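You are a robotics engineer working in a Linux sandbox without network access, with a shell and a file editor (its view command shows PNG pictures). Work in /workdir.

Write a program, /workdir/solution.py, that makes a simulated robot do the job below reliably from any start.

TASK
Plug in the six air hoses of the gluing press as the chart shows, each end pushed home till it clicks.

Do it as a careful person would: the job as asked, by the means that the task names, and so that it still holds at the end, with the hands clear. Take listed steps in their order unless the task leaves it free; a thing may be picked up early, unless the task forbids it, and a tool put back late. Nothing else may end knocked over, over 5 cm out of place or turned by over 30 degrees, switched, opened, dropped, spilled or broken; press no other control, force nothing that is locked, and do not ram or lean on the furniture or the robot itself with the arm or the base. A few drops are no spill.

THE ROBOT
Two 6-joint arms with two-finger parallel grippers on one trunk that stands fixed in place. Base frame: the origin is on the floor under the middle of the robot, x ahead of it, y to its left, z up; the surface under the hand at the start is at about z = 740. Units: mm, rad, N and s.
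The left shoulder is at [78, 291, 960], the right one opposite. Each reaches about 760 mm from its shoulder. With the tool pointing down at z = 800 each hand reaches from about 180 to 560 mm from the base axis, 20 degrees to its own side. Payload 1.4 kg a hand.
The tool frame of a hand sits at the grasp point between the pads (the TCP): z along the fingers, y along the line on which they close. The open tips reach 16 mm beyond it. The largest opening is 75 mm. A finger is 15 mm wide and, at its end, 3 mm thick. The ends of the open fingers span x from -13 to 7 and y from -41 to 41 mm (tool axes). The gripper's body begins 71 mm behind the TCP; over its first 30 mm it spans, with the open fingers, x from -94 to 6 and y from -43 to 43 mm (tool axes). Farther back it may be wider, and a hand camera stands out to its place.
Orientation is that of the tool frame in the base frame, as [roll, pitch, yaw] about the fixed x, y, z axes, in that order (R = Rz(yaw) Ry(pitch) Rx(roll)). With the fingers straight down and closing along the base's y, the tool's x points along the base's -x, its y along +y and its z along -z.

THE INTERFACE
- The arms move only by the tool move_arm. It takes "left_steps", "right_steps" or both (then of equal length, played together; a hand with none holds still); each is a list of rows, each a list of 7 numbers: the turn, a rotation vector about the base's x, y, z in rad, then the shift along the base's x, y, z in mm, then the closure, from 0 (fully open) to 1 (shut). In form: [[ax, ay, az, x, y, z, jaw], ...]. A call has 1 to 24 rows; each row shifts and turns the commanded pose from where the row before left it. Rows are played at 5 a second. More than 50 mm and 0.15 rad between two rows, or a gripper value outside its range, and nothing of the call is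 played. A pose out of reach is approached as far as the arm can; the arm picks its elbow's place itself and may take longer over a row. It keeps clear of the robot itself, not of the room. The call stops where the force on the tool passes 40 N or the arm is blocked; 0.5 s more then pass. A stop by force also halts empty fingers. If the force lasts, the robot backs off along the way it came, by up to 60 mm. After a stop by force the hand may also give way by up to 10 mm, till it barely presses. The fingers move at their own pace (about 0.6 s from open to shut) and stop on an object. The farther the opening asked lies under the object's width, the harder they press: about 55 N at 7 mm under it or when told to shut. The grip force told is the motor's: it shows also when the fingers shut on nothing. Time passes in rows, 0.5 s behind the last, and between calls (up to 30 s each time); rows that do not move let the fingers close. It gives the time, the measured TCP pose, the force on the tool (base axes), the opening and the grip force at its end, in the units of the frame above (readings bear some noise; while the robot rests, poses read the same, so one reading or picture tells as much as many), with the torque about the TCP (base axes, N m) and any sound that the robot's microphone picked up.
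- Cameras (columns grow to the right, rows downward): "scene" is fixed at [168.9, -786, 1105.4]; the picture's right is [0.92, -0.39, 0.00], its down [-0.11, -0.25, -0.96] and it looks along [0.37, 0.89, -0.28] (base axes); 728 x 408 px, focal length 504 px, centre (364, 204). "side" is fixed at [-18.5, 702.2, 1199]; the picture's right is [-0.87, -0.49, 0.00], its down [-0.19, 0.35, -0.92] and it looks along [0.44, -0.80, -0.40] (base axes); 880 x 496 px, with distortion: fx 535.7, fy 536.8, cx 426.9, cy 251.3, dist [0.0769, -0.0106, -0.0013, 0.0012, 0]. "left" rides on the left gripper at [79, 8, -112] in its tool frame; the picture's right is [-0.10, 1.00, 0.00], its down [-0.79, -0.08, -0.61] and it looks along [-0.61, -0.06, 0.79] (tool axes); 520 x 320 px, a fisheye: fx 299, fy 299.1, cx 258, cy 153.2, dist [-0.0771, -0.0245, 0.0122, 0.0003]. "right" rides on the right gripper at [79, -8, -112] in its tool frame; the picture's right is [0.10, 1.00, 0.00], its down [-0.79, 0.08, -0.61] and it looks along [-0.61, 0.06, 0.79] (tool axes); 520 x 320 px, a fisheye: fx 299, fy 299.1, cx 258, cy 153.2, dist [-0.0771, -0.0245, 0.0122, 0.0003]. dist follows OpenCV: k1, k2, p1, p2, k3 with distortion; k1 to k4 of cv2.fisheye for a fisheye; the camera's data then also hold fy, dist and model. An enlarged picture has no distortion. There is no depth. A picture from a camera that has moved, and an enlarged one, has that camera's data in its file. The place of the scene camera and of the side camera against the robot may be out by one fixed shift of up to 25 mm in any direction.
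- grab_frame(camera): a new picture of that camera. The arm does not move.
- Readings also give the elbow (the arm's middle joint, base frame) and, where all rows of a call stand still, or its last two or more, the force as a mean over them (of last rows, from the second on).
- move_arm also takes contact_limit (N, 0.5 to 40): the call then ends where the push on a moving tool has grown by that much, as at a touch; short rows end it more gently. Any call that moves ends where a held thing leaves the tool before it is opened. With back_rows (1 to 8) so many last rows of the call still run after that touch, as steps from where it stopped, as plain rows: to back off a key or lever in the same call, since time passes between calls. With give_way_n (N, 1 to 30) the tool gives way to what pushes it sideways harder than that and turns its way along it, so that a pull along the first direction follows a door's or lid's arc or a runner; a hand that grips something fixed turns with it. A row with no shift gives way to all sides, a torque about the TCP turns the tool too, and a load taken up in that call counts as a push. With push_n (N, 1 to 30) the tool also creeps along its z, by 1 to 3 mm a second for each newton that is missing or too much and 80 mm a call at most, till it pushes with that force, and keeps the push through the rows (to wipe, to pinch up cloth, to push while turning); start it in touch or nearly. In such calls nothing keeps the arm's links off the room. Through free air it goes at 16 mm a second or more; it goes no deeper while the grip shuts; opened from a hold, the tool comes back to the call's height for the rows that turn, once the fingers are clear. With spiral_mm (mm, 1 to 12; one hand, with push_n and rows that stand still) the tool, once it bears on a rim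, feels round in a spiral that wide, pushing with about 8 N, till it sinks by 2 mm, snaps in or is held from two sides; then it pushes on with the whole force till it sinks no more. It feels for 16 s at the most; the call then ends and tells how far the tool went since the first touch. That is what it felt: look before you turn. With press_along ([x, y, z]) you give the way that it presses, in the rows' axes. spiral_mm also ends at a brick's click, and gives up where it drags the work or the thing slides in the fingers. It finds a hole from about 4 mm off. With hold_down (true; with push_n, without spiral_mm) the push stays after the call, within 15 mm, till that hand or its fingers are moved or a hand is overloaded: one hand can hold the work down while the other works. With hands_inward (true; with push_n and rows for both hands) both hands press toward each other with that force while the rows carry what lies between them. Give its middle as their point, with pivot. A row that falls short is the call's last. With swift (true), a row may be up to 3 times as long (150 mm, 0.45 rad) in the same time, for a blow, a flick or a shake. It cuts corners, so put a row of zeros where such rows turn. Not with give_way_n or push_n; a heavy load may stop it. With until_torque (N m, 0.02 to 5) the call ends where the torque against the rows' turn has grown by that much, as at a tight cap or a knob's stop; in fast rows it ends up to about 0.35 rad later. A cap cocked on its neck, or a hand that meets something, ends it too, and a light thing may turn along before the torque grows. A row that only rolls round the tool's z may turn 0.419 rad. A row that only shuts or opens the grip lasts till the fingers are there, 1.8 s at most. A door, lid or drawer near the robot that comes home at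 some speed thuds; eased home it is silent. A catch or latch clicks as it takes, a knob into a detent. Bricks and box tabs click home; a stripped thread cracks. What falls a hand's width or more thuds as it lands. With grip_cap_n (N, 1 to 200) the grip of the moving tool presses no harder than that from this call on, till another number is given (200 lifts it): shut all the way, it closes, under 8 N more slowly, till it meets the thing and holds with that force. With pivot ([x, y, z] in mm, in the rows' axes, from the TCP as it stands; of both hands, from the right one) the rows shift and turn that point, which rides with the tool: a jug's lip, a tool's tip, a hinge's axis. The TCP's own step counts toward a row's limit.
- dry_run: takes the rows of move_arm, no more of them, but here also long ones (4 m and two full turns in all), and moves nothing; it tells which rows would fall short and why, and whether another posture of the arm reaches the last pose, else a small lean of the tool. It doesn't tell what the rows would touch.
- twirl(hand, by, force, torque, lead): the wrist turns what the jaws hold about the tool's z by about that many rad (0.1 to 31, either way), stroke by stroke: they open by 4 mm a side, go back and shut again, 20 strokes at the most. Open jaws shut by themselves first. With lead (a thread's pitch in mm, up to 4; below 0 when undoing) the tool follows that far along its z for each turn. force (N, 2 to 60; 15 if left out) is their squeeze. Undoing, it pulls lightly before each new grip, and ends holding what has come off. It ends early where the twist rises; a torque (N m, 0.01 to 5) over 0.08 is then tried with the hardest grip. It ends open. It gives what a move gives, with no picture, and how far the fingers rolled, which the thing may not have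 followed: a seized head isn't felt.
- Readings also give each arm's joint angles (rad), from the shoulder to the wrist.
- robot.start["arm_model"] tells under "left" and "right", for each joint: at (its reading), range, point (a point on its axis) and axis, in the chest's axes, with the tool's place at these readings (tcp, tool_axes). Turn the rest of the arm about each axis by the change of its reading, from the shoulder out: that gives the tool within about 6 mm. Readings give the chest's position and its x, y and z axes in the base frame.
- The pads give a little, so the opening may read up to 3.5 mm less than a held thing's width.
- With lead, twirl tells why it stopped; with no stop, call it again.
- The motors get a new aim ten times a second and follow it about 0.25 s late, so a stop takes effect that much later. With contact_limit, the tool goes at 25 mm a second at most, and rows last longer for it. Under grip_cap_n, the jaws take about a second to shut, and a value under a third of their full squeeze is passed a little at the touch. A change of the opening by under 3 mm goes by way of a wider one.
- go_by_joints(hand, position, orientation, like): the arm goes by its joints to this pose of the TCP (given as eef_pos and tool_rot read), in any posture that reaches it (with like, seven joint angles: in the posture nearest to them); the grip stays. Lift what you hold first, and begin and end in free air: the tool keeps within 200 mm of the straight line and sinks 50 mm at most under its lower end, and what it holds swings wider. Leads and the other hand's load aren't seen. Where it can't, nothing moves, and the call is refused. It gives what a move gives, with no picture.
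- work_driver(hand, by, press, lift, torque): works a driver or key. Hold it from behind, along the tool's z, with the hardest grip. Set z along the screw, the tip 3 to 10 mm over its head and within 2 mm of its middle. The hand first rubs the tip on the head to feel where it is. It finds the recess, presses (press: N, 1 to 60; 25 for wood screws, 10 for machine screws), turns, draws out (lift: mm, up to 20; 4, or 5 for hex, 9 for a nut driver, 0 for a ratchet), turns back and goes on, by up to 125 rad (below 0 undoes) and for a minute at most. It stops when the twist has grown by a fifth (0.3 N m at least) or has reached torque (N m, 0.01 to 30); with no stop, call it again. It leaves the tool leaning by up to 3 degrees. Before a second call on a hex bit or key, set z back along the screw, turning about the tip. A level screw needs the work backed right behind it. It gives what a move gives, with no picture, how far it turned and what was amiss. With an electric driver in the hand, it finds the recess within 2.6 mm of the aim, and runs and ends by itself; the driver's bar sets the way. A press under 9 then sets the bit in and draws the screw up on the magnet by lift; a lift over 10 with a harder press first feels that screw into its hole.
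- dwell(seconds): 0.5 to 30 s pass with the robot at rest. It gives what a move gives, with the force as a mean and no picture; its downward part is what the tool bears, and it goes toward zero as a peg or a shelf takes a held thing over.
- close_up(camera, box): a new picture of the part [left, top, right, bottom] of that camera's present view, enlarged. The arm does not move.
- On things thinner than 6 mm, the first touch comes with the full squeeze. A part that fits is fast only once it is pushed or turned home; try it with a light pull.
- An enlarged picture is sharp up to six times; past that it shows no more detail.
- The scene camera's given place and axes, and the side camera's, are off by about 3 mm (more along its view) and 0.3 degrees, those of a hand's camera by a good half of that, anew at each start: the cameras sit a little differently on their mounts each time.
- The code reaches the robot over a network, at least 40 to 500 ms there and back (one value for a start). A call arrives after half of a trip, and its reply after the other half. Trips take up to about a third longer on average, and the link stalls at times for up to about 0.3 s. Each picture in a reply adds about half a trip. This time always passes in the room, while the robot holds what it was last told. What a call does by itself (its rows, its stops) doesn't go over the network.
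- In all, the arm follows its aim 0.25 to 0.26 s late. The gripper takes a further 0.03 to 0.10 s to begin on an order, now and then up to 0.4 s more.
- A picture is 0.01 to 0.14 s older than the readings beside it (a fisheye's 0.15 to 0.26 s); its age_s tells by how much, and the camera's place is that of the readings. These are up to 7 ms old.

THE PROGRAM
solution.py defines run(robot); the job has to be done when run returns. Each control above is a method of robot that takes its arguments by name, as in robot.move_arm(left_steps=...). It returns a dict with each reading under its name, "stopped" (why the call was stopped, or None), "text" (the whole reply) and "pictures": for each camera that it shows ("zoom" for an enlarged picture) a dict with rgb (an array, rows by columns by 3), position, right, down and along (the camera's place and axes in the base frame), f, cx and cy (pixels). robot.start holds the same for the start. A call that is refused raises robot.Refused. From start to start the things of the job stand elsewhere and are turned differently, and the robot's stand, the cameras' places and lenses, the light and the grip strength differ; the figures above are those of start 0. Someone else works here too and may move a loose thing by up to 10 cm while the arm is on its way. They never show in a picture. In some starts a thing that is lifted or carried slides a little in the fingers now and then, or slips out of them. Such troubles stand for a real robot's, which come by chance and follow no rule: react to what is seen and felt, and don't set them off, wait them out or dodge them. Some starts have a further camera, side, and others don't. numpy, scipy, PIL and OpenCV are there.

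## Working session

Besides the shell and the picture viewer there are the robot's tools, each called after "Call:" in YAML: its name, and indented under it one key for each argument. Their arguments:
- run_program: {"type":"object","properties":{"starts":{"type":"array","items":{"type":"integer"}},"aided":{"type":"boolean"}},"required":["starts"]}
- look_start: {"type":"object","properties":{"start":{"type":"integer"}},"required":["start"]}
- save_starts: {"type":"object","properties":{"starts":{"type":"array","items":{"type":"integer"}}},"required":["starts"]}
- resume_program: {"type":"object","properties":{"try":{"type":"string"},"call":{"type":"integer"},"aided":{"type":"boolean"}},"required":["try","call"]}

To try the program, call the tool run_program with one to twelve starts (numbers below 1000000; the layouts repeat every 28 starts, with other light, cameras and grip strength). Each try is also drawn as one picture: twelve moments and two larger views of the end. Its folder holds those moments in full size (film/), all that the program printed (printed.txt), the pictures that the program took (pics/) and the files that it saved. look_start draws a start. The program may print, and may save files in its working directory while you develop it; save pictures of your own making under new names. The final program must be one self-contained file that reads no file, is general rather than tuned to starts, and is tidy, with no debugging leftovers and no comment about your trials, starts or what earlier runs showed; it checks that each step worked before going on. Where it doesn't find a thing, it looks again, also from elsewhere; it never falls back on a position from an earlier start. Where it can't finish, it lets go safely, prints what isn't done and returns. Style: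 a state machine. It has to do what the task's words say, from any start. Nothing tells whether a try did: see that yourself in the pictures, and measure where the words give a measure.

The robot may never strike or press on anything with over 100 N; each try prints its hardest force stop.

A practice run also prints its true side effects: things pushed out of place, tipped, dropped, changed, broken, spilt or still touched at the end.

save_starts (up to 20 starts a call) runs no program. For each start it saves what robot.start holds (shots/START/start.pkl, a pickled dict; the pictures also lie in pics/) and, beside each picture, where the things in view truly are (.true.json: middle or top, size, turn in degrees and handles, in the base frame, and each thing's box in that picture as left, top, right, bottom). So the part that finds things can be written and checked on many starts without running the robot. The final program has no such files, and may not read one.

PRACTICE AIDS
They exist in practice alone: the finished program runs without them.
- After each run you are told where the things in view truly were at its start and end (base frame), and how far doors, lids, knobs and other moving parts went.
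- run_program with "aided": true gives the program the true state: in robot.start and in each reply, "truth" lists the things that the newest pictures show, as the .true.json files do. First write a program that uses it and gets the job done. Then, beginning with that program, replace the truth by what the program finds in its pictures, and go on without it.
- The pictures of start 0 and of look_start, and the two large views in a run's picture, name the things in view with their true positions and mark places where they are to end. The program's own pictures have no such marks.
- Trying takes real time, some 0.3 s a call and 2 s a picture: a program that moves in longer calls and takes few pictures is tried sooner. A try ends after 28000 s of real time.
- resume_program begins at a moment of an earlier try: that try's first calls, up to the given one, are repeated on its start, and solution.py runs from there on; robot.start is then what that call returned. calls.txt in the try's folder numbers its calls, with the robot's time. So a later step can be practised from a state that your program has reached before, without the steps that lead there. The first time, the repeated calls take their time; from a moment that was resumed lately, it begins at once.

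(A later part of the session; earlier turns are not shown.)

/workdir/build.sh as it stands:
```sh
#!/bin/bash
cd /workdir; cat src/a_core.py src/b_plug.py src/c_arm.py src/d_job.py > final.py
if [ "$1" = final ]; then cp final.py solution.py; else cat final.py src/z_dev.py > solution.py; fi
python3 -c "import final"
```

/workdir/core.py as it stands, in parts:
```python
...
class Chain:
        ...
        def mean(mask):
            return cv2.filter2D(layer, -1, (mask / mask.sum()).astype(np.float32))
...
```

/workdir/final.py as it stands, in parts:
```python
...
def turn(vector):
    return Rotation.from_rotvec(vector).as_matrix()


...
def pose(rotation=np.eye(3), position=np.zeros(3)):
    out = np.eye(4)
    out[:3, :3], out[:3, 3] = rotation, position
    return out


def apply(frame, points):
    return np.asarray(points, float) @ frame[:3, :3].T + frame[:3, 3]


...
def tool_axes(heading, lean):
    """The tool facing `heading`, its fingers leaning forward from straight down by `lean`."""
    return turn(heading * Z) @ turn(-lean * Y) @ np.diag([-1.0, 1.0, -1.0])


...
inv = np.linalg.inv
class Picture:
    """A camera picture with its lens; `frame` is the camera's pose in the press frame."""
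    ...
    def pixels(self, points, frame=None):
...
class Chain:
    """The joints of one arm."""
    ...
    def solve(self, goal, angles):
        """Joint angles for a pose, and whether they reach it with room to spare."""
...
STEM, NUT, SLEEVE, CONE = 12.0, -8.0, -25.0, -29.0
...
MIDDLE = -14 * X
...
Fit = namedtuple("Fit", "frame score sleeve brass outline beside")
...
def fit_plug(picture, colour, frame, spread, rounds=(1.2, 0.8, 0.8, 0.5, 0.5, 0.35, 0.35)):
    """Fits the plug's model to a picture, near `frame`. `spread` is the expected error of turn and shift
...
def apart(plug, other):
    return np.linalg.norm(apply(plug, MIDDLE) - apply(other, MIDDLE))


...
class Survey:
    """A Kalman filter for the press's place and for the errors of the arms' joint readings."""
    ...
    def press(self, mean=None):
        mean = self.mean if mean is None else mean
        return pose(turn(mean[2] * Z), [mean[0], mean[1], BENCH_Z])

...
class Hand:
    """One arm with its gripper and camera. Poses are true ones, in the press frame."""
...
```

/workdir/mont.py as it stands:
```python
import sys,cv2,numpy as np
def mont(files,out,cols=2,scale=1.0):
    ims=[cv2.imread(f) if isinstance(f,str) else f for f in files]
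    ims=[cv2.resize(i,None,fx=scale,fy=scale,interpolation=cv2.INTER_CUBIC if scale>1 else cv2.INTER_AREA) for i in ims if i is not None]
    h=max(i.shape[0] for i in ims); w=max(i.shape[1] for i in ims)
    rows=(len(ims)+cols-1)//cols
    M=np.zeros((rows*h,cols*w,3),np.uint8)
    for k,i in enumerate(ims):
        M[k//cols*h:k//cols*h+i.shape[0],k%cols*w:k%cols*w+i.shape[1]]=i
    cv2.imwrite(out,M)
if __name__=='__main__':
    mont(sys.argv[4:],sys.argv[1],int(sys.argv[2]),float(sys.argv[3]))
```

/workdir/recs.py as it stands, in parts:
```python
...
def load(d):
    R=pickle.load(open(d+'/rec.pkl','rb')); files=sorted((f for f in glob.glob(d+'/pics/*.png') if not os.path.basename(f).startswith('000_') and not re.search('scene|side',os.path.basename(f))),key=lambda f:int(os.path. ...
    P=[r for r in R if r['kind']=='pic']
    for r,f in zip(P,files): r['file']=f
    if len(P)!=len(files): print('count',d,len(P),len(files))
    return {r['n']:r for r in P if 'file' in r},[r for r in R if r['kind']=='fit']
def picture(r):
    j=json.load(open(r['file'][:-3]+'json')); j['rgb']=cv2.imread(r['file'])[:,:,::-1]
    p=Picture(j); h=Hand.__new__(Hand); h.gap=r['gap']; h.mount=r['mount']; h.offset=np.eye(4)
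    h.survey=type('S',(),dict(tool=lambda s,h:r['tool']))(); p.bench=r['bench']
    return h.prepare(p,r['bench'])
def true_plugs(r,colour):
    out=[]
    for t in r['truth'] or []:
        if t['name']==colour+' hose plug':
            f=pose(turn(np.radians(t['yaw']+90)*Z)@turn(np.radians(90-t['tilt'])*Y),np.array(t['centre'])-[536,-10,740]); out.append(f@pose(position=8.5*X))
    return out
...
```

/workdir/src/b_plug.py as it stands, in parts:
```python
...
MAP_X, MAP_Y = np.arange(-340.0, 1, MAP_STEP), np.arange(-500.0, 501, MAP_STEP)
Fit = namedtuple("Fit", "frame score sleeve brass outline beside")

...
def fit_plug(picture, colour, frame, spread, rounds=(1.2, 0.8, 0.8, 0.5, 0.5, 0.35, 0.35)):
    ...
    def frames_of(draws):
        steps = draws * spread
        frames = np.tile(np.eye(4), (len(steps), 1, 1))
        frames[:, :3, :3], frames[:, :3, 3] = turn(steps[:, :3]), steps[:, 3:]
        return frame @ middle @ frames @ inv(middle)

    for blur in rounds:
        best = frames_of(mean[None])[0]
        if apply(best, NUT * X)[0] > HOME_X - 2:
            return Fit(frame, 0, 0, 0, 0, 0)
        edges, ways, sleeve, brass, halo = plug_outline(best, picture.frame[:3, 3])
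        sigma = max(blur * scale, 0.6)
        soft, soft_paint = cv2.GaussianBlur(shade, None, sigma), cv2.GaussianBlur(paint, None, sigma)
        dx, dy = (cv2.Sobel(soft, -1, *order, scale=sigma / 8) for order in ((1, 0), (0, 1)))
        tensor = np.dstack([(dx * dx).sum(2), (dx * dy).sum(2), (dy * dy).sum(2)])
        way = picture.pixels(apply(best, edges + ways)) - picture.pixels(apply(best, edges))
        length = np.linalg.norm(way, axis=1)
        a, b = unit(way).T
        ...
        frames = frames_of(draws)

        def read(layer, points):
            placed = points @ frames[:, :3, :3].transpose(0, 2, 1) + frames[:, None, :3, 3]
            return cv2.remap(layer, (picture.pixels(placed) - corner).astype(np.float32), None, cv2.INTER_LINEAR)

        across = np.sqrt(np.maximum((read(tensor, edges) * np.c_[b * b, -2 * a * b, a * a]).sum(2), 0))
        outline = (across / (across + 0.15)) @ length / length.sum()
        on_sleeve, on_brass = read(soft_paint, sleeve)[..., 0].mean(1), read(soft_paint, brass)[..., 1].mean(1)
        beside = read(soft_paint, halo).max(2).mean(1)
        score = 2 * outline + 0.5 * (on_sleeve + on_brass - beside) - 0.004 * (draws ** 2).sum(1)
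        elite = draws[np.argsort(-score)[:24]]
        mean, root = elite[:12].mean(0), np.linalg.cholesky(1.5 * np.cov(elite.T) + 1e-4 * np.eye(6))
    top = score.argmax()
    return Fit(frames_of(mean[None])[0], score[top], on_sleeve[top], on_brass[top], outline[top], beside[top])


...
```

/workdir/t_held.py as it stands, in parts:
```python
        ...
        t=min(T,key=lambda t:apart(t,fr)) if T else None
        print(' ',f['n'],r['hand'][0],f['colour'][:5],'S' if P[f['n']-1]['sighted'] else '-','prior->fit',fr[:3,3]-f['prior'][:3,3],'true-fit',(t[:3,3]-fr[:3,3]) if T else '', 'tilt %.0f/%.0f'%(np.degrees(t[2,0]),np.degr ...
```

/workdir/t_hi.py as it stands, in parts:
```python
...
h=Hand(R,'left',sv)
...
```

View /workdir/tmp/a.png

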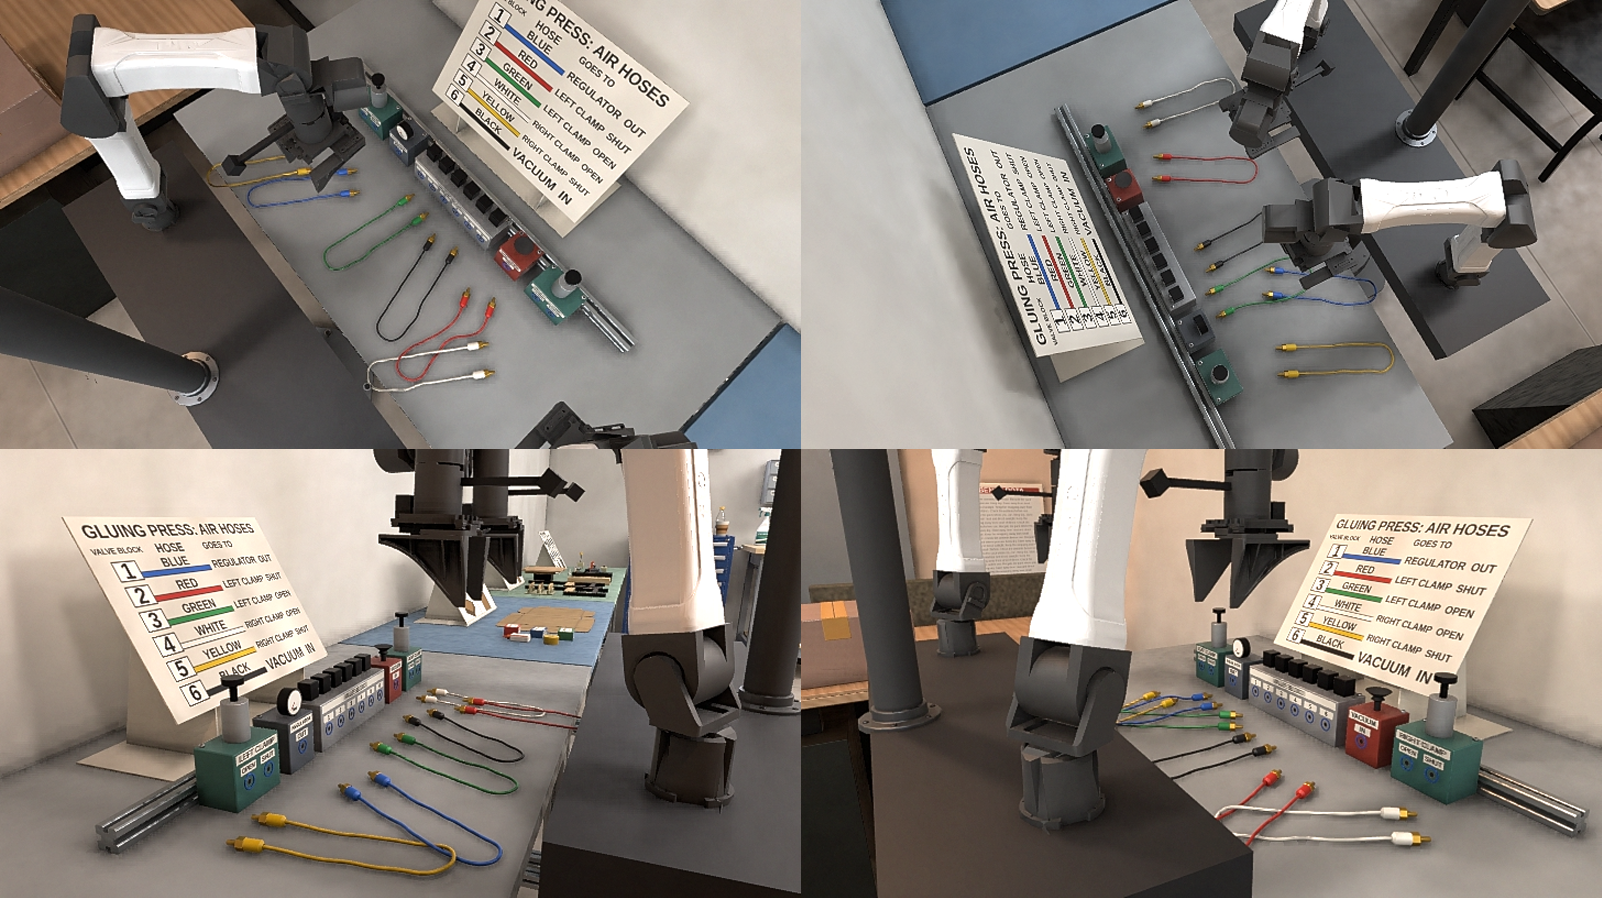

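```bash
cd /workdir && cat > bench.py <<'E'
# cached benchmark sets of zoom pictures with the truth
from recs import *
def cases(dirs,states):
    out=[]
    for d in dirs:
        P,F=load(d); seen=set()
        for f in F:
            r=P.get(f['n'])
            if not r or not r['zoom'] or f['state'] not in states or f['n'] in seen: continue
            seen.add(f['n']); fr=f['fit'][0]; T=true_plugs(r,f['colour'])
            t=min(T,key=lambda t:apart(t,fr)) if T else None
            if t is not None and apart(t,fr)>30: t=None
            out.append(dict(d=d,n=f['n'],r=r,colour=f['colour'],prior=f['prior'],old=Fit(*f['fit']) if len(f['fit'])==len(Fit._fields) else f['fit'],true=t,state=f['state']))
    return out
def pitch(f): return np.degrees(np.arcsin(np.clip(f[2,0],-1,1)))
E
python3 - <<'E'
from bench import *
import time
C=cases(sorted(glob.glob('runs/014_*'))+sorted(glob.glob('runs/012_*')),('line_up',))
print(len(C))
for c in C:
    if c['true'] is not None and abs(pitch(c['true']))>3: print(c['d'],c['n'],c['colour'],'%.0f %.0f'%(pitch(c['true']),pitch(c['old'][0])))
c=C[0]; p=picture(c['r']); t=time.time(); fit_plug(p,c['colour'],c['prior'],[.25,.08,.02,1.5,1.5,2]); print(time.time()-t,p.rgb.shape)
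H=cases(sorted(glob.glob('runs/014_*')),('hover',))
print(len(H))
for c in H:
    if c['true'] is not None and (abs(pitch(c['true']))>4 or c['true'][2,3]>9.5): print(c['d'],c['n'],c['colour'],'%.0f z%.0f'%(pitch(c['true']),c['true'][2,3]),(np.array(c['old'][1:])*100).astype(int))
E
```

```text
count runs/014_start79 117 118
208
runs/014_start68 232 green -24 -1
runs/014_start68 253 green -24 5
runs/014_start68 273 green -25 -1
runs/014_start68 294 green -25 -1
runs/014_start68 470 red -5 -5
runs/014_start74 360 red -17 2
runs/014_start74 380 red -16 5
runs/014_start74 400 red -16 2
runs/014_start74 421 red -16 2
runs/014_start74 494 red -21 -2
runs/014_start74 515 red -21 -8
runs/014_start74 536 red -21 -13
runs/014_start74 557 red -22 -11
runs/012_start28 203 red -4 -4
runs/012_start38 24 blue 9 10
runs/012_start38 45 blue 9 7
runs/012_start38 58 blue 10 9
runs/012_start38 78 blue 6 6
runs/012_start38 276 red -3 -2
runs/012_start38 306 red -4 -5
runs/012_start38 390 yellow -11 -14
runs/012_start38 457 green 18 10
runs/012_start38 467 green 17 7
runs/012_start38 477 green 18 10
runs/012_start45 118 black 4 -2
runs/012_start45 137 black 4 3
runs/012_start45 157 black 4 3
0.2263803482055664 (520, 520, 3)
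count runs/014_start79 117 118
166
runs/014_start63 429 yellow -5 z7 [166  89  44  50   2]
runs/014_start68 215 green -23 z7 [81 69  8 24 11]
runs/014_start68 223 green -23 z7 [72 73 15 21 23]
runs/014_start68 316 green -22 z7 [87 66 23 30 32]
runs/014_start68 329 green -22 z7 [86 67 24 30 35]
runs/014_start68 341 green -22 z7 [87 67 24 30 32]
runs/014_start68 456 red -5 z8 [165  87  60  46   2]
runs/014_start74 333 red -19 z6 [87 66 17 26  9]
runs/014_start74 345 red -19 z6 [88 70 21 26  9]
runs/014_start74 467 red -18 z6 [109  80  22  34  20]
runs/014_start74 485 red -21 z7 [95 75 17 28 14]
runs/014_start74 602 red -21 z7 [89 70 11 28 11]
runs/014_start74 614 red -21 z7 [89 70 12 27 10]
runs/014_start76 492 yellow 10 z12 [145  80  48  46  18]
runs/014_start76 518 yellow 10 z14 [165  81  92  45  13]
runs/014_start76 550 yellow -12 z7 [108  33  65  33  11]
runs/014_start76 570 yellow -21 z7 [126  71  82  29  14]
runs/014_start76 581 yellow -21 z7 [116  71  80  28  20]
runs/014_start76 592 yellow -21 z7 [117  72  88  27  30]
runs/014_start76 611 yellow -21 z7 [116  71  81  28  19]
runs/014_start76 621 yellow -21 z7 [117  72  77  29  19]
runs/014_start76 631 yellow -21 z7 [118  70  80  29  17]
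runs/014_start76 650 yellow -21 z7 [118  73  80  28  18]
runs/014_start76 660 yellow -21 z7 [117  71  89  27  28]
runs/014_start76 671 yellow -21 z7 [117  71  89  27  29]
runs/014_start76 760 green 12 z13 [77 22 85 22 35]
runs/014_start76 779 green 19 z16 [92 65 71 24 25]
runs/014_start76 837 green -7 z7 [138  83  82  36   8]
runs/014_start79 372 red -18 z6 [104  53  11  38   8]
runs/014_start79 383 red -18 z6 [102  77   9  36  13]
runs/014_start79 394 red -18 z6 [102  81   9  36  14]
runs/014_start79 410 red -6 z7 [135  59  47  42   2]
runs/014_start79 431 red -7 z13 [94 55 18 36 19]
runs/014_start79 442 red -7 z13 [90 51 11 35 18]
```

```bash
cd /workdir && cp -r src src_v2 && python3 - <<'E'
import re
s=open('src/b_plug.py').read()
s=s.replace('Fit = namedtuple("Fit", "frame score sleeve brass outline beside")','Fit = namedtuple("Fit", "frame score sleeve brass outline beside length sleeve_area brass_area")')
s=s.replace("return Fit(frame, 0, 0, 0, 0, 0)","return Fit(frame, 0, 0, 0, 0, 0, 0, 0, 0)")
s=s.replace("""        on_sleeve, on_brass = read(soft_paint, sleeve)[..., 0].mean(1), read(soft_paint, brass)[..., 1].mean(1)
""","""        on_sleeve = read(soft_paint, sleeve)[..., 0].mean(1)
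        on_brass = read(soft_paint, brass)[..., 1].mean(1) if len(brass) else 0 * on_sleeve
""")
s=s.replace("""    return Fit(frames_of(mean[None])[0], score[top], on_sleeve[top], on_brass[top], outline[top], beside[top])
""","""    area = [cv2.contourArea(cv2.convexHull(picture.pixels(apply(best, points)).astype(np.float32))) / scale ** 2
            for points in (sleeve, np.r_[sleeve, brass])]
    return Fit(frames_of(mean[None])[0], score[top], on_sleeve[top], on_brass[top], outline[top], beside[top],
               1.3 * length.sum() / scale, area[0], area[1] - area[0])
""")
open('src/b_plug.py','w').write(s)
E
./build.sh; cat > t_held2.py <<'E'
from bench import *
from multiprocessing import Pool
C=cases(sorted(glob.glob('runs/014_*'))+sorted(glob.glob('runs/012_*')),('line_up',))
def work(c):
    p=picture(c['r']); out=[]
    for deg in (-24,-16,-8,0,8,16):
        piv=-18*X
        f=c['prior']@pose(position=piv)@pose(turn(-np.radians(deg)*Y))@pose(position=-piv)
        out.append(tuple(fit_plug(p,c['colour'],f,[.25,.04,.02,1.5,1.5,2.5])))
    return dict(c,r=None,fits=out)
if __name__=='__main__':
    with Pool(2) as pool: R=pool.map(work,C)
    pickle.dump(R,open('tmp/held.pkl','wb'))
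E
time OMP_NUM_THREADS=1 python3 t_held2.py
```

```text
count runs/014_start79 117 118
real	2m29.748s
user	4m48.155s
sys	0m7.130s
```

```bash
cd /workdir && cat > t_held3.py <<'E'
from bench import *
R=pickle.load(open('tmp/held.pkl','rb'))
def ev(f,c=.3,a=.3,w=1,wb=.5): 
    f=Fit(*f); return 2*(f.outline-c)*f.length/100+w*((f.sleeve-a)*f.sleeve_area+(f.brass-a)*f.brass_area)/300-wb*f.beside
def rep(name,key,show=False):
    E=[]
    for c in R:
        b=max(c['fits'],key=key); t=c['true']
        tp=pitch(t) if t is not None else 0
        E.append(pitch(b[0])-tp)
        if show and abs(E[-1])>4: print('  ',c['d'][-11:],c['n'],c['colour'],'true %.0f'%tp if t is not None else 'n/a','got %.0f'%pitch(b[0]),[('%.0f:%.2f'%(pitch(f[0]),key(f))) for f in c['fits']])
    E=np.abs(E); print(name,'>3',(E>3).sum(),'>5',(E>5).sum(),'>8',(E>8).sum(),'med %.1f'%np.median(E))
rep('score',lambda f:f[1])
for c in (.25,.3,.35):
  for a in (.2,.35,.5):
    for w in (.5,1,2): rep(f'{c} {a} {w}',lambda f:ev(f,c,a,w))
rep('x',lambda f:ev(f),True)
E
python3 t_held3.py
```

```text
score >3 62 >5 58 >8 53 med 1.1
0.25 0.2 0.5 >3 25 >5 10 >8 7 med 1.3
0.25 0.2 1 >3 29 >5 14 >8 12 med 1.4
0.25 0.2 2 >3 57 >5 44 >8 42 med 1.6
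0.25 0.35 0.5 >3 24 >5 9 >8 7 med 1.2
0.25 0.35 1 >3 26 >5 13 >8 11 med 1.3
0.25 0.35 2 >3 53 >5 41 >8 40 med 1.5
0.25 0.5 0.5 >3 25 >5 9 >8 7 med 1.3
0.25 0.5 1 >3 28 >5 12 >8 10 med 1.2
0.25 0.5 2 >3 65 >5 53 >8 52 med 1.6
0.3 0.2 0.5 >3 27 >5 10 >8 7 med 1.4
0.3 0.2 1 >3 30 >5 13 >8 11 med 1.4
0.3 0.2 2 >3 62 >5 49 >8 47 med 1.7
0.3 0.35 0.5 >3 26 >5 9 >8 7 med 1.4
0.3 0.35 1 >3 29 >5 14 >8 12 med 1.3
0.3 0.35 2 >3 62 >5 50 >8 49 med 1.6
0.3 0.5 0.5 >3 24 >5 8 >8 6 med 1.3
0.3 0.5 1 >3 32 >5 16 >8 15 med 1.3
0.3 0.5 2 >3 70 >5 59 >8 58 med 1.6
0.35 0.2 0.5 >3 28 >5 10 >8 7 med 1.4
0.35 0.2 1 >3 32 >5 14 >8 12 med 1.5
0.35 0.2 2 >3 62 >5 49 >8 48 med 1.7
0.35 0.35 0.5 >3 24 >5 8 >8 6 med 1.4
0.35 0.35 1 >3 33 >5 17 >8 15 med 1.4
0.35 0.35 2 >3 70 >5 56 >8 55 med 1.7
0.35 0.5 0.5 >3 28 >5 11 >8 9 med 1.4
0.35 0.5 1 >3 36 >5 21 >8 20 med 1.5
0.35 0.5 2 >3 76 >5 65 >8 64 med 1.8
   014_start63 37 black true 0 got 18 ['-21:0.25', '-15:0.12', '-7:0.13', '1:0.35', '2:0.35', '18:0.40']
   014_start68 34 black true 0 got -18 ['-19:0.34', '-18:0.35', '-2:0.30', '-0:0.31', '7:0.29', '13:0.31']
   014_start68 628 yellow true -1 got -24 ['-24:-0.43', '-16:-0.45', '-6:-0.61', '1:-0.65', '9:-0.68', '16:-0.74']
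   014_start74 360 red true -17 got 1 ['-19:0.41', '-19:0.39', '-1:0.72', '1:0.75', '8:0.73', '9:0.73']
   014_start74 380 red true -16 got 6 ['-19:0.46', '-18:0.46', '-0:0.73', '0:0.74', '6:0.77', '11:0.72']
   014_start74 400 red true -16 got 1 ['-19:0.48', '-18:0.42', '-2:0.71', '1:0.76', '4:0.73', '13:0.65']
   014_start74 421 red true -16 got 1 ['-19:0.45', '-18:0.40', '-2:0.69', '1:0.73', '3:0.72', '12:0.64']
   014_start74 494 red true -21 got -10 ['-22:0.59', '-21:0.60', '-10:0.62', '0:0.50', '3:0.58', '10:0.58']
   014_start76 32 black true -1 got 14 ['-22:0.30', '-18:0.34', '-2:0.40', '-1:0.41', '-0:0.43', '14:0.44']
   014_start79 32 black true 0 got 14 ['-19:0.38', '-17:0.41', '-2:0.37', '-1:0.41', '0:0.44', '14:0.47']
   014_start79 64 black true 0 got -17 ['-18:0.50', '-17:0.63', '-1:0.54', '-0:0.62', '1:0.62', '11:0.48']
   012_start31 443 white n/a got -4 ['-27:0.66', '-14:0.58', '-8:0.75', '-4:0.86', '-4:0.77', '10:0.71']
   012_start31 453 white n/a got -4 ['-26:0.58', '-13:0.59', '-7:0.79', '-4:0.80', '1:0.73', '9:0.65']
   012_start31 463 white n/a got -7 ['-25:0.66', '-12:0.60', '-7:0.84', '-6:0.83', '2:0.73', '16:0.66']
   012_start38 187 black true 0 got 10 ['-28:0.25', '-18:0.30', '-3:0.23', '-0:0.32', '10:0.40', '14:0.35']
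   012_start45 100 black true -1 got 7 ['-28:0.24', '-15:0.38', '-12:0.42', '-2:0.53', '7:0.55', '16:0.49']
x >3 28 >5 14 >8 12 med 1.3
```

```bash
cd /workdir && cat >> t_held3.py <<'E'
print('-----')
for c in R: c['all']=c['fits']; c['fits']=c['all'][2:6]
for k in (0,.02,.04,.08):
    for w in (.3,.5): rep(f'k{k} w{w}',lambda f:ev(f,.3,.4,w)-k*abs(pitch(f[0]))/10)
key=lambda f:ev(f,.3,.4,.4)-.04*abs(pitch(f[0]))/10
rep('y',key,True)
for col in ('black','blue','green','red','white','yellow'):
    L=[(Fit(*max(c['fits'],key=key)),c) for c in R if c['colour']==col]
    print(col,'level',sorted(int(100*f.brass) for f,c in L if c['true'] is None or pitch(c['true'])>-12),'down',[int(100*f.brass) for f,c in L if c['true'] is not None and pitch(c['true'])<=-12])
E
python3 t_held3.py | sed -n '/-----/,$p'
```

```text
-----
k0 w0.3 >3 34 >5 18 >8 14 med 1.5
k0 w0.5 >3 34 >5 17 >8 14 med 1.5
k0.02 w0.3 >3 30 >5 16 >8 13 med 1.4
k0.02 w0.5 >3 31 >5 16 >8 13 med 1.5
k0.04 w0.3 >3 30 >5 16 >8 13 med 1.4
k0.04 w0.5 >3 29 >5 16 >8 13 med 1.4
k0.08 w0.3 >3 28 >5 15 >8 13 med 1.3
k0.08 w0.5 >3 28 >5 15 >8 13 med 1.3
   014_start68 232 green true -24 got -0 ['-4:0.30', '-0:0.33', '3:0.30', '10:0.25']
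   014_start68 253 green true -24 got 3 ['-2:0.32', '3:0.34', '4:0.32', '8:0.28']
   014_start68 273 green true -25 got -0 ['-3:0.33', '-0:0.34', '7:0.28', '10:0.31']
   014_start68 294 green true -25 got 4 ['-4:0.27', '1:0.34', '4:0.37', '10:0.31']
   014_start68 628 yellow true -1 got -6 ['-6:-0.53', '1:-0.54', '9:-0.60', '16:-0.66']
   014_start74 360 red true -17 got 1 ['-1:0.38', '1:0.42', '8:0.37', '9:0.36']
   014_start74 380 red true -16 got 6 ['-0:0.40', '0:0.41', '6:0.42', '11:0.36']
   014_start74 400 red true -16 got 1 ['-2:0.38', '1:0.42', '4:0.38', '13:0.30']
   014_start74 421 red true -16 got 1 ['-2:0.35', '1:0.40', '3:0.38', '12:0.29']
   014_start74 494 red true -21 got -10 ['-10:0.30', '0:0.20', '3:0.26', '10:0.23']
   014_start74 515 red true -21 got -4 ['-13:0.30', '-4:0.31', '7:0.18', '19:0.15']
   014_start74 536 red true -21 got -4 ['-12:0.29', '-4:0.30', '6:0.18', '13:0.18']
   014_start74 557 red true -22 got -3 ['-12:0.28', '-3:0.32', '6:0.18', '12:0.21']
   012_start31 443 white n/a got -4 ['-8:0.47', '-4:0.57', '-4:0.50', '10:0.42']
   012_start31 453 white n/a got -4 ['-7:0.53', '-4:0.54', '1:0.49', '9:0.38']
   012_start31 463 white n/a got -7 ['-7:0.56', '-6:0.56', '2:0.48', '16:0.33']
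   012_start38 187 black true 0 got 10 ['-3:0.17', '-0:0.25', '10:0.32', '14:0.26']
   012_start45 100 black true -1 got 7 ['-12:0.24', '-2:0.38', '7:0.42', '16:0.36']
y >3 30 >5 16 >8 13 med 1.4
black level [0, 10, 18, 21, 22, 24, 24, 26, 26, 27, 28, 28, 29, 29, 32, 32, 33, 33, 35, 35, 35, 37, 37, 41, 47, 49, 49, 51] down []
blue level [18, 22, 23, 24, 26, 27, 27, 28, 28, 28, 29, 29, 29, 30, 30, 31, 31, 32, 33, 33, 34, 34, 34, 34, 35, 37, 38, 39, 40, 42, 51, 53, 53, 55] down []
green level [25, 25, 26, 28, 28, 29, 29, 31, 32, 36, 37, 37, 38, 38, 38, 39, 40, 40, 40, 41, 42, 42, 45, 52, 52, 68, 74, 78] down [0, 0, 0, 0]
red level [17, 27, 28, 30, 31, 32, 32, 33, 34, 36, 37, 38, 38, 38, 39, 39, 39, 40, 40, 41, 41, 42, 43, 44, 44, 46] down [0, 0, 0, 0, 0, 0, 0, 0]
white level [22, 22, 24, 25, 29, 29, 30, 30, 31, 31, 32, 32, 32, 32, 33, 34, 34, 34, 34, 34, 35, 36, 37, 37, 38, 38, 40, 40, 40, 44] down []
yellow level [0, 0, 32, 32, 42, 43, 45, 47, 48, 49, 51, 52, 53, 54, 54, 55, 55, 55, 55, 56, 56, 57, 57, 57, 58, 58, 58, 59, 59, 59, 59, 60, 60, 60, 60, 60, 61, 61, 61, 62, 62, 63, 64, 64, 64, 64, 64, 64, 68, 72] down []
```

```bash
cd /workdir && cat > t_held4.py <<'E'
from bench import *
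R=pickle.load(open('tmp/held.pkl','rb'))
def ev(f,c=.3,a=.4,w=.4,wb=.5): 
    f=Fit(*f); return 2*(f.outline-c)*f.length/100+w*((f.sleeve-a)*f.sleeve_area+(f.brass-a)*f.brass_area)/300-wb*f.beside
def tip(fr,exp,dead):
    tilt=(inv(exp)@fr)[2,0]
    return apply(fr,MIDDLE)+(STEM*X-MIDDLE)@exp[:3,:3].T+26*(tilt-np.clip(tilt,-dead,dead))*Z
S=[c for c in R if c['true'] is not None and abs(pitch(c['true']))<12 and c['n']!=628]
def rep(name,pick,dead=.05,show=False):
    E=np.array([tip(pick(c),c['prior'],dead)-apply(c['true'],STEM*X) for c in S]); m=np.median(E,0); D=np.abs(E-m)
    print(name,'median',m,'mad',np.median(D,0),'z>2:',(D[:,2]>2).sum(),'z>3:',(D[:,2]>3).sum(),'y>2',(D[:,1]>2).sum(),len(S))
    if show:
        for c,e in zip(S,E-m):
            if abs(e[2])>2.2: print('   ',c['d'][-11:],c['n'],c['colour'],e,'%.0f/%.0f'%(pitch(c['true']),pitch(pick(c))))
rep('prior',lambda c:c['prior'])
rep('old',lambda c:c['old'][0])
rep('level only',lambda c:c['fits'][3][0],show=True)
for k in (.04,.08,.15):
  for dead in (0,.05): rep(f'k{k} {dead}',lambda c:max(c['fits'][2:5],key=lambda f:ev(f)-k*abs(pitch(f[0]))/10)[0],dead,show=(k==.15 and dead>0))
E
python3 t_held4.py
```

```text
prior median [ 0.7  0.5 -0.2] mad [1.4 1.1 0.8] z>2: 28 z>3: 17 y>2 27 162
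old median [ 3.2  0.4 -0.9] mad [1.5 0.5 0.7] z>2: 38 z>3: 35 y>2 2 162
level only median [ 3.5  0.3 -0.9] mad [1.1 0.5 0.4] z>2: 4 z>3: 1 y>2 2 162
    012_start31 33 blue [-0.8  0.9 -2.2] 0/1
    012_start38 58 blue [-3.4  0.6 -2.3] 10/8
    012_start38 447 green [-4.7  1.2  4.2] 1/1
k0.04 0 median [ 3.5  0.3 -0.4] mad [1.1 0.5 0.6] z>2: 4 z>3: 3 y>2 2 162
k0.04 0.05 median [ 3.5  0.3 -0.8] mad [1.1 0.5 0.5] z>2: 4 z>3: 3 y>2 2 162
k0.08 0 median [ 3.5  0.3 -0.5] mad [1.1 0.5 0.6] z>2: 4 z>3: 3 y>2 2 162
k0.08 0.05 median [ 3.5  0.3 -0.8] mad [1.1 0.5 0.5] z>2: 4 z>3: 3 y>2 2 162
k0.15 0 median [ 3.5  0.3 -0.4] mad [1.1 0.5 0.5] z>2: 3 z>3: 2 y>2 2 162
k0.15 0.05 median [ 3.5  0.3 -0.8] mad [1.1 0.5 0.5] z>2: 3 z>3: 2 y>2 2 162
    012_start31 33 blue [-0.1  0.9 -2.4] 0/2
    012_start38 390 yellow [-6.2  5.8  3.1] -11/2
    012_start38 447 green [-4.7  1.2  4.1] 1/1
```

```bash
cd /workdir && cat > t_lie.py <<'E'
from bench import *
from multiprocessing import Pool
C=cases(sorted(glob.glob('runs/014_*')),('hover',))
def work(c):
    p=picture(c['r']); out=[]
    for deg,z,sp in ((0,0,[0,0,.05,2.5,2.5,0]),(-21,.5,[.25,.03,.08,3.5,2.5,0]),(-10,0,[.25,.04,.08,3.5,2.5,1]),(10,5,[.25,.04,.08,3.5,2.5,1])):
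        f=c['prior']@pose(turn(-np.radians(deg)*Y),z*Z)
        out.append(tuple(fit_plug(p,c['colour'],f,sp)))
    return dict(c,r=None,fits=out)
if __name__=='__main__':
    with Pool(2) as pool: R=pool.map(work,C)
    pickle.dump(R,open('tmp/lie.pkl','wb'))
E
OMP_NUM_THREADS=1 python3 t_lie.py; cat > t_lie2.py <<'E'
from bench import *
R=pickle.load(open('tmp/lie.pkl','rb'))
def ev(f,c=.3,a=.4,w=.4,wb=.5): 
    f=Fit(*f); return 2*(f.outline-c)*f.length/100+w*((f.sleeve-a)*f.sleeve_area+(f.brass-a)*f.brass_area)/300-wb*f.beside
for c in R:
    t=c['true']; tp=pitch(t) if t is not None else 0
    k=np.argmax([f[1] for f in c['fits'][:2]]); k2=np.argmax([ev(f) for f in c['fits'][:2]])
    if k or k2 or abs(tp)>4 or c['fits'][0][1]<1.25:
        print(c['d'][-2:],c['n'],c['colour'][:5],'true %.0f'%tp if t is not None else 'n/a',k,k2,['%.0f:%.2f/%.2f b%.2f o%.2f'%(pitch(f[0]),f[1],ev(f),f[3],f[4]) for f in c['fits'][:2]],['%.0f:%.2f'%(pitch(f[0]),f[1]) for f in c['fits'][2:]], (apply(c['fits'][k][0],MIDDLE)-apply(t,MIDDLE)) if t is not None else '')
E
python3 t_lie2.py
```

```text
count runs/014_start79 117 118
63 429 yello true -5 0 0 ['0:1.66/0.71 b0.44 o0.50', '-27:1.33/0.20 b0.84 o0.39'] ['-4:1.77', '-2:1.58'] [ 3.7  0.3 -1.5]
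68 215 green true -23 1 1 ['0:0.81/-0.10 b0.08 o0.25', '-24:1.37/0.36 b0.42 o0.45'] ['-19:1.18', '5:0.75'] [-6.5 -7.5  2.1]
68 223 green true -23 1 1 ['0:0.73/-0.22 b0.15 o0.22', '-24:1.35/0.43 b0.38 o0.46'] ['-16:0.99', '5:0.72'] [-6.2 -6.8  1.7]
68 316 green true -22 1 1 ['0:0.88/-0.06 b0.24 o0.30', '-22:1.21/0.26 b0.45 o0.41'] ['-12:1.05', '4:0.79'] [ -0.6 -13.1   2.3]
68 329 green true -22 1 1 ['0:0.86/-0.07 b0.24 o0.30', '-23:1.11/0.07 b0.47 o0.37'] ['-13:1.04', '4:0.84'] [ 1.1 -9.1  0.5]
68 341 green true -22 1 1 ['0:0.87/-0.06 b0.24 o0.30', '-21:1.30/0.34 b0.52 o0.43'] ['-20:1.22', '5:0.82'] [-0.4 -8.7  0.3]
68 456 red true -5 0 0 ['0:1.65/0.62 b0.61 o0.46', '-22:1.11/0.10 b0.54 o0.40'] ['-3:1.75', '-2:1.63'] [ 3.4  0.4 -2.5]
68 730 white n/a 1 1 ['0:0.82/-0.09 b0.22 o0.31', '-22:1.06/0.22 b0.44 o0.42'] ['-17:1.48', '-1:0.78'] 
74 333 red true -19 1 1 ['0:0.87/-0.05 b0.18 o0.27', '-24:1.19/0.26 b0.47 o0.41'] ['-17:1.52', '-2:0.81'] [-8.7  6.   6.6]
74 345 red true -19 1 1 ['0:0.89/-0.02 b0.21 o0.27', '-25:1.11/0.17 b0.43 o0.38'] ['-18:1.55', '1:0.83'] [-6.3  5.6  5.7]
74 467 red true -18 1 1 ['0:1.10/0.19 b0.23 o0.34', '-24:1.20/0.30 b0.47 o0.40'] ['-18:1.54', '0:1.02'] [-9.6  0.8  7.2]
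74 485 red true -21 1 1 ['0:0.95/0.00 b0.17 o0.28', '-25:1.28/0.38 b0.46 o0.48'] ['-20:1.53', '3:0.90'] [-9.6  0.6  5.6]
74 602 red true -21 1 1 ['0:0.90/-0.02 b0.12 o0.28', '-22:1.48/0.47 b0.41 o0.50'] ['-19:1.46', '-0:0.85'] [-0.7 -0.6  2.4]
74 614 red true -21 1 1 ['0:0.90/-0.03 b0.13 o0.28', '-23:1.43/0.39 b0.48 o0.47'] ['-20:1.54', '-3:0.88'] [-2.8 -0.4  3.5]
76 492 yello true 10 0 0 ['0:1.45/0.46 b0.49 o0.46', '-25:1.16/0.17 b0.36 o0.46'] ['-12:1.60', '11:1.54'] [-7.3  9.8 -3. ]
76 518 yello true 10 0 0 ['0:1.66/0.52 b0.92 o0.46', '-12:1.47/0.32 b0.91 o0.43'] ['-7:1.74', '2:1.59'] [-4.6  8.6 -5. ]
76 550 yello true -12 1 1 ['0:1.08/0.03 b0.66 o0.33', '-27:1.40/0.27 b0.71 o0.43'] ['-11:1.33', '4:1.03'] [-9.6  6.4  3.5]
76 570 yello true -21 1 1 ['0:1.26/0.14 b0.83 o0.29', '-23:1.52/0.40 b0.85 o0.41'] ['-19:1.60', '-2:1.18'] [-10.8  -9.6   4.1]
76 581 yello true -21 1 1 ['0:1.17/0.08 b0.81 o0.28', '-24:1.63/0.40 b0.92 o0.43'] ['-9:1.40', '3:1.13'] [-6.4 -7.1  0.4]
76 592 yello true -21 1 1 ['0:1.18/-0.00 b0.89 o0.27', '-24:1.59/0.37 b0.92 o0.41'] ['-10:1.40', '2:1.10'] [-8.2 -8.5  2.1]
76 611 yello true -21 1 1 ['0:1.16/0.09 b0.81 o0.29', '-23:1.66/0.44 b0.92 o0.44'] ['-8:1.41', '-1:1.14'] [-5.3 -6.2 -0.4]
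76 621 yello true -21 1 1 ['0:1.18/0.11 b0.78 o0.29', '-23:1.64/0.44 b0.91 o0.44'] ['-9:1.43', '-2:1.19'] [-6.9 -7.3  0.8]
76 631 yello true -21 1 1 ['0:1.18/0.11 b0.80 o0.30', '-24:1.65/0.43 b0.91 o0.44'] ['-19:1.56', '2:1.16'] [-6.2 -7.2  0.4]
76 650 yello true -21 1 1 ['0:1.19/0.09 b0.80 o0.29', '-24:1.63/0.42 b0.91 o0.43'] ['-8:1.42', '-1:1.17'] [-7.5 -8.2  1.5]
76 660 yello true -21 1 1 ['0:1.18/0.01 b0.89 o0.27', '-24:1.57/0.37 b0.92 o0.41'] ['-19:1.55', '-0:1.14'] [-9.  -9.   2.6]
76 671 yello true -21 1 1 ['0:1.18/-0.00 b0.89 o0.27', '-24:1.60/0.40 b0.92 o0.42'] ['-19:1.56', '1:1.11'] [-8.8 -8.7  2.1]
76 760 green true 12 1 1 ['0:0.77/-0.30 b0.86 o0.23', '-19:0.85/-0.28 b0.93 o0.26'] ['-12:0.81', '10:0.78'] [ 6.3 13.8  2.4]
76 779 green true 19 1 1 ['0:0.92/-0.07 b0.71 o0.25', '-16:1.08/0.21 b0.92 o0.30'] ['-9:1.08', '12:1.27'] [ 1.5 17.4  3.2]
76 806 green true 0 1 1 ['0:0.97/0.07 b0.78 o0.28', '-16:1.17/0.27 b0.85 o0.32'] ['-7:1.20', '9:1.40'] [ 4.8 11.1  7.5]
76 837 green true -7 1 1 ['0:1.39/0.41 b0.83 o0.36', '-19:1.47/0.54 b0.88 o0.42'] ['-10:1.59', '4:1.40'] [16.5  7.8  0.5]
76 866 green n/a 1 1 ['0:0.23/-0.68 b0.00 o0.16', '-23:0.32/-0.31 b0.00 o0.25'] ['-10:0.28', '9:0.37'] 
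76 889 green n/a 0 1 ['0:0.04/-1.11 b0.00 o0.02', '-21:0.04/-1.07 b0.00 o0.02'] ['-10:0.04', '8:0.03'] 
76 914 green true 0 0 1 ['0:0.71/-0.17 b0.64 o0.25', '-27:0.62/-0.08 b0.61 o0.27'] ['-18:1.08', '5:1.17'] [15.8  1.7 -1. ]
76 926 green true 0 1 1 ['0:0.41/-0.50 b0.26 o0.20', '-24:0.48/-0.31 b0.28 o0.22'] ['-10:0.41', '7:0.44'] [9.3 3.8 7.6]
76 942 green true 0 1 1 ['0:1.01/0.04 b0.77 o0.27', '-20:1.27/0.38 b0.74 o0.37'] ['-4:1.44', '11:1.46'] [11.2  7.1 11. ]
79 191 green true 0 0 0 ['0:1.25/0.36 b0.29 o0.40', '-23:0.98/0.03 b0.50 o0.37'] ['-8:1.17', '2:1.25'] [0.1 2.2 0. ]
79 372 red true -18 0 0 ['0:1.05/0.20 b0.11 o0.39', '-24:0.96/0.15 b0.20 o0.43'] ['-18:1.14', '9:1.01'] [-4.8  3.8 -3.7]
79 383 red true -18 1 1 ['0:1.03/0.22 b0.09 o0.37', '-22:1.31/0.41 b0.38 o0.47'] ['-18:1.55', '-2:1.07'] [-16.3  11.5   6.5]
79 394 red true -18 1 1 ['0:1.03/0.21 b0.10 o0.36', '-23:1.30/0.40 b0.41 o0.46'] ['-18:1.57', '6:0.98'] [-18.3  12.8   7.4]
79 410 red true -6 0 0 ['0:1.36/0.42 b0.47 o0.42', '-23:0.94/-0.03 b0.54 o0.34'] ['-4:1.47', '-0:1.26'] [-5.4  6.9 -1.6]
79 431 red true -7 1 1 ['0:0.94/0.10 b0.18 o0.37', '-17:1.01/0.18 b0.22 o0.42'] ['-10:1.11', '3:0.98'] [-12.1   9.4   1.2]
79 442 red true -7 1 1 ['0:0.91/0.06 b0.12 o0.36', '-17:0.99/0.15 b0.24 o0.40'] ['-9:1.08', '5:0.96'] [-11.7   8.9   1.3]
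```

```bash
cd /workdir && cat t_hi.py | head -30; python3 - <<'E'
import pickle,numpy as np
from final import *
np.set_printoptions(precision=2,suppress=True,linewidth=200)
st=pickle.load(open('shots/0/start.pkl','rb'))
class R: start=st
sv=Survey(); L=Hand(R,'left',sv); Rr=Hand(R,'right',sv)
print(L.chain.limits)
def ok(h,f): return h.chain.solve(sv.press()@f,Chain.READY)[1]
for head in (0,90,-90):
  for tilt in (0,30,60,90):
    print('heading',head,'tilt fwd',tilt)
    for x in (-260,-160,-80):
        row=[]
        for y in (350,250,150,50,-30):
            zs=[z for z in range(20,620,40) if ok(L,pose(turn(-np.radians(tilt)*Y)@tool_axes(np.radians(head),0),[x,y,z]))]
            row.append(f'{zs[0]:3d}-{zs[-1]:3d}'+('*' if len(zs)!=(zs[-1]-zs[0])//40+1 else ' ') if zs else '   -    ')
        print('  x',x,*row)
E
```

```text
from recs import *
st=pickle.load(open('shots/0/start.pkl','rb'))
class R: start=st
sv=Survey(); sv.mean[:2]=536,-10
h=Hand(R,'left',sv)
print(h.chain.limits.T)
for lean in (40,60,80,100):
  for z in (300,400,480):
    s=''
    for x in (-60,-150,-240):
        s+=f'  x{x}: '
        for y in (450,300,150,50,0,-60,-120):
            ok=[hd for hd in (0,-30,-60) if h.can_reach(pose(tool_axes(np.radians(hd),np.radians(lean)),[x,y,z]))]
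            s+='%4s'%(ok[0] if ok else '.')
    print(lean,z,s)
[[-2.58  3.02]
 [-1.54  2.06]
 [ 0.03  3.05]
 [-1.54  1.54]
 [ 0.03  3.11]
 [-2.06  2.06]]
heading 0 tilt fwd 0
  x -260  20-260   20-260   20-260   20-260   20-220 
  x -160  20-260   20-260   20-220   20-220   20-140 
  x -80  20-220   20-220   20-180   20-100     -    
heading 0 tilt fwd 30
  x -260  20-380   20-380   20-380   20-340   20-300 
  x -160  20-380   20-380   20-380   20-340   20-300 
  x -80  20-380   20-380   20-340   20-300   20-260 
heading 0 tilt fwd 60
  x -260 180-500  180-500   20-460   20-420   20-380 
  x -160  60-540   20-540   20-500   20-460   20-420 
  x -80  20-540   20-540   20-500   20-460   20-420 
heading 0 tilt fwd 90
  x -260 300-580  300-580  260-580  220-580  180-580 
  x -160 260-580  260-580  220-580  180-580  140-580 
  x -80 220-580  220-580  220-580  180-580  100-580 
heading 90 tilt fwd 0
  x -260  20-260   20-260     -        -        -    
  x -160  20-260   20-260   20-260     -        -    
  x -80  20-220   20-220   20-220     -        -    
heading 90 tilt fwd 30
  x -260  20-380  100-380     -        -        -    
  x -160  20-420   20-420   20-420     -        -    
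  x -80  20-420   20-420   20-380     -        -    
heading 90 tilt fwd 60
  x -260 180-500  220-540     -        -        -    
  x -160  60-580  180-580   60-580     -        -    
  x -80  20-580   20-580   20-540   20-540     -    
heading 90 tilt fwd 90
  x -260 340-580  380-580  340-580  260-580  220-580 
  x -160 300-580  340-580  260-580  260-580  220-580 
  x -80 260-580  260-580  260-580  220-580  180-580 
heading -90 tilt fwd 0
  x -260  20-260   20-260   20-260   20-260   20-220 
  x -160  20-260   20-260   20-260   20-220   20-140 
  x -80  20-220   20-220   20-220   20-140     -    
heading -90 tilt fwd 30
  x -260 100-380   20-380   20-340   20-340   20-300 
  x -160  20-420   20-420   20-380   20-340   20-300 
  x -80  20-420   20-420   20-380   20-340   20-260 
heading -90 tilt fwd 60
  x -260 220-540  180-500   20-460   20-420   20-380 
  x -160 180-580   60-580   20-540   20-500   20-420 
  x -80  20-580   20-540   20-540   20-460   20-420 
heading -90 tilt fwd 90
  x -260 380-580  340-580  260-580  220-580  180-580 
  x -160 340-580  300-580  260-580  220-580  140-580 
  x -80 260-580  260-580  220-580  180-580   20-580 
```

```bash
cd /workdir && python3 - <<'E'
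from bench import *
for d in sorted(glob.glob('runs/014_*')):
    P,F=load(d); by={}
    for f in F:
        if f['state']=='inspect': by.setdefault(f['n'],[]).append(f)
    row=[]
    for n,fs in by.items():
        b=max(fs,key=lambda f:f['fit'][1]); T=true_plugs(P[n],b['colour']); t=min(T,key=lambda t:abs(t[1,3]-b['prior'][1,3])) if T else None
        tx='' if t is None else '%.0f'%(apply(t,-8.5*X)[0]+10)
        row.append('%s%.1f/%s(%d)'%(b['colour'][0],b['fit'][0][0,3],tx,100*b['fit'][1]))
    if row: print(d[-2:],*row)
# stand corner triangulation
st=pickle.load(open('shots/0/start.pkl','rb'))
print({k:(v if k!='pictures' and k!='arm_model' and k!='text' else '...') for k,v in st.items()}.keys())
ims=[cv2.imread('start0/pics/000_scene.png'),cv2.imread('runs/014_start58/pics/000_scene.png'),cv2.imread('runs/014_start68/pics/000_scene.png'),cv2.imread('runs/014_start79/pics/000_scene.png')]
fs=['start0/pics/000_scene','runs/014_start58/pics/000_scene','runs/014_start68/pics/000_scene','runs/014_start79/pics/000_scene']
out=[]
for f in fs:
    j=json.load(open(f+'.json')); im=cv2.imread(f+'.png'); im=np.clip(im*min(2.5,125/np.median(im)),0,255).astype(np.uint8); j['rgb']=im; p=Picture(j)
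    for (x,z,col) in ((170,740,(0,255,0)),(150,860,(0,0,255)),(150,800,(255,0,255))):
        u=p.pixels([[x,y,z] for y in range(-500,501,50)])
        for a in u: cv2.circle(im,(int(a[0]),int(a[1])),2,col,-1)
    out.append(im)
mont(out,'tmp/a.png',2,1.1)
E
```

```text
58 y-0.4/0(197) w-0.8/(193) b-1.0/0(165) b-1.0/0(167) y-0.8/0(192) w-0.8/(191) g-0.6/0(172) r-0.7/0(185) b-0.8/0(178) b-0.5/0(177) r-1.0/0(176) g-1.0/-1(174)
61 y-0.9/0(197) w-0.6/(196) b-1.7/0(164) b-0.4/0(171) y-1.3/0(192) w-1.1/(191) g-0.8/0(177) r-2.2/-1(186) b-0.8/0(177) b-2.3/0(178) r-2.0/-1(182) g-1.1/0(179)
68 g-2.1/-1(170) r-1.1/0(175) b-1.6/0(172) b-0.8/0(174) r-0.9/0(187) g-0.8/0(169) w-4.5/(47) y-1.1/0(188) b-1.5/0(166) b-3.2/-2(158) w-2.0/(175) y-1.3/0(184) y-1.1/0(186) w-2.0/(182) b-3.3/-2(157) b-1.6/0(165) y-1.2/0(189) w-0.6/(194) g-1.3/0(171) r-0.9/0(187) b-1.0/0(175) b-1.6/0(173) r-1.2/0(176) g-2.1/-1(170)
74 g-0.7/0(169) r-0.8/0(175) b-0.9/0(180) b-1.0/0(170) r-1.4/0(178) g-2.1/0(166) w-1.6/(191) y-1.7/0(190) b-2.4/-1(166) b-2.0/-1(162) w-1.1/(190) y-0.7/0(193)
76 y-4.2/0(45) w-1.5/(187) b-0.8/0(165) b-0.9/0(173) y-0.9/0(193) w-0.9/(191) g-4.8/-231(46) r-1.2/0(181) b-2.3/-1(174) b-2.2/-1(173) r-1.0/0(180) g-5.9/-214(35)
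count runs/014_start79 117 118
dict_keys(['stopped', 'text', 'time_s', 'left_eef_pos', 'left_tool_rot', 'left_wrist_force', 'left_ft_torque', 'left_finger_gap', 'left_grasp_force', 'left_joint angles', 'left_elbow', 'right_eef_pos', 'right_tool_rot', 'right_wrist_force', 'right_ft_torque', 'right_finger_gap', 'right_grasp_force', 'right_joint angles', 'right_elbow', 'chest position', 'chest axes', 'pictures', 'arm_model'])
```

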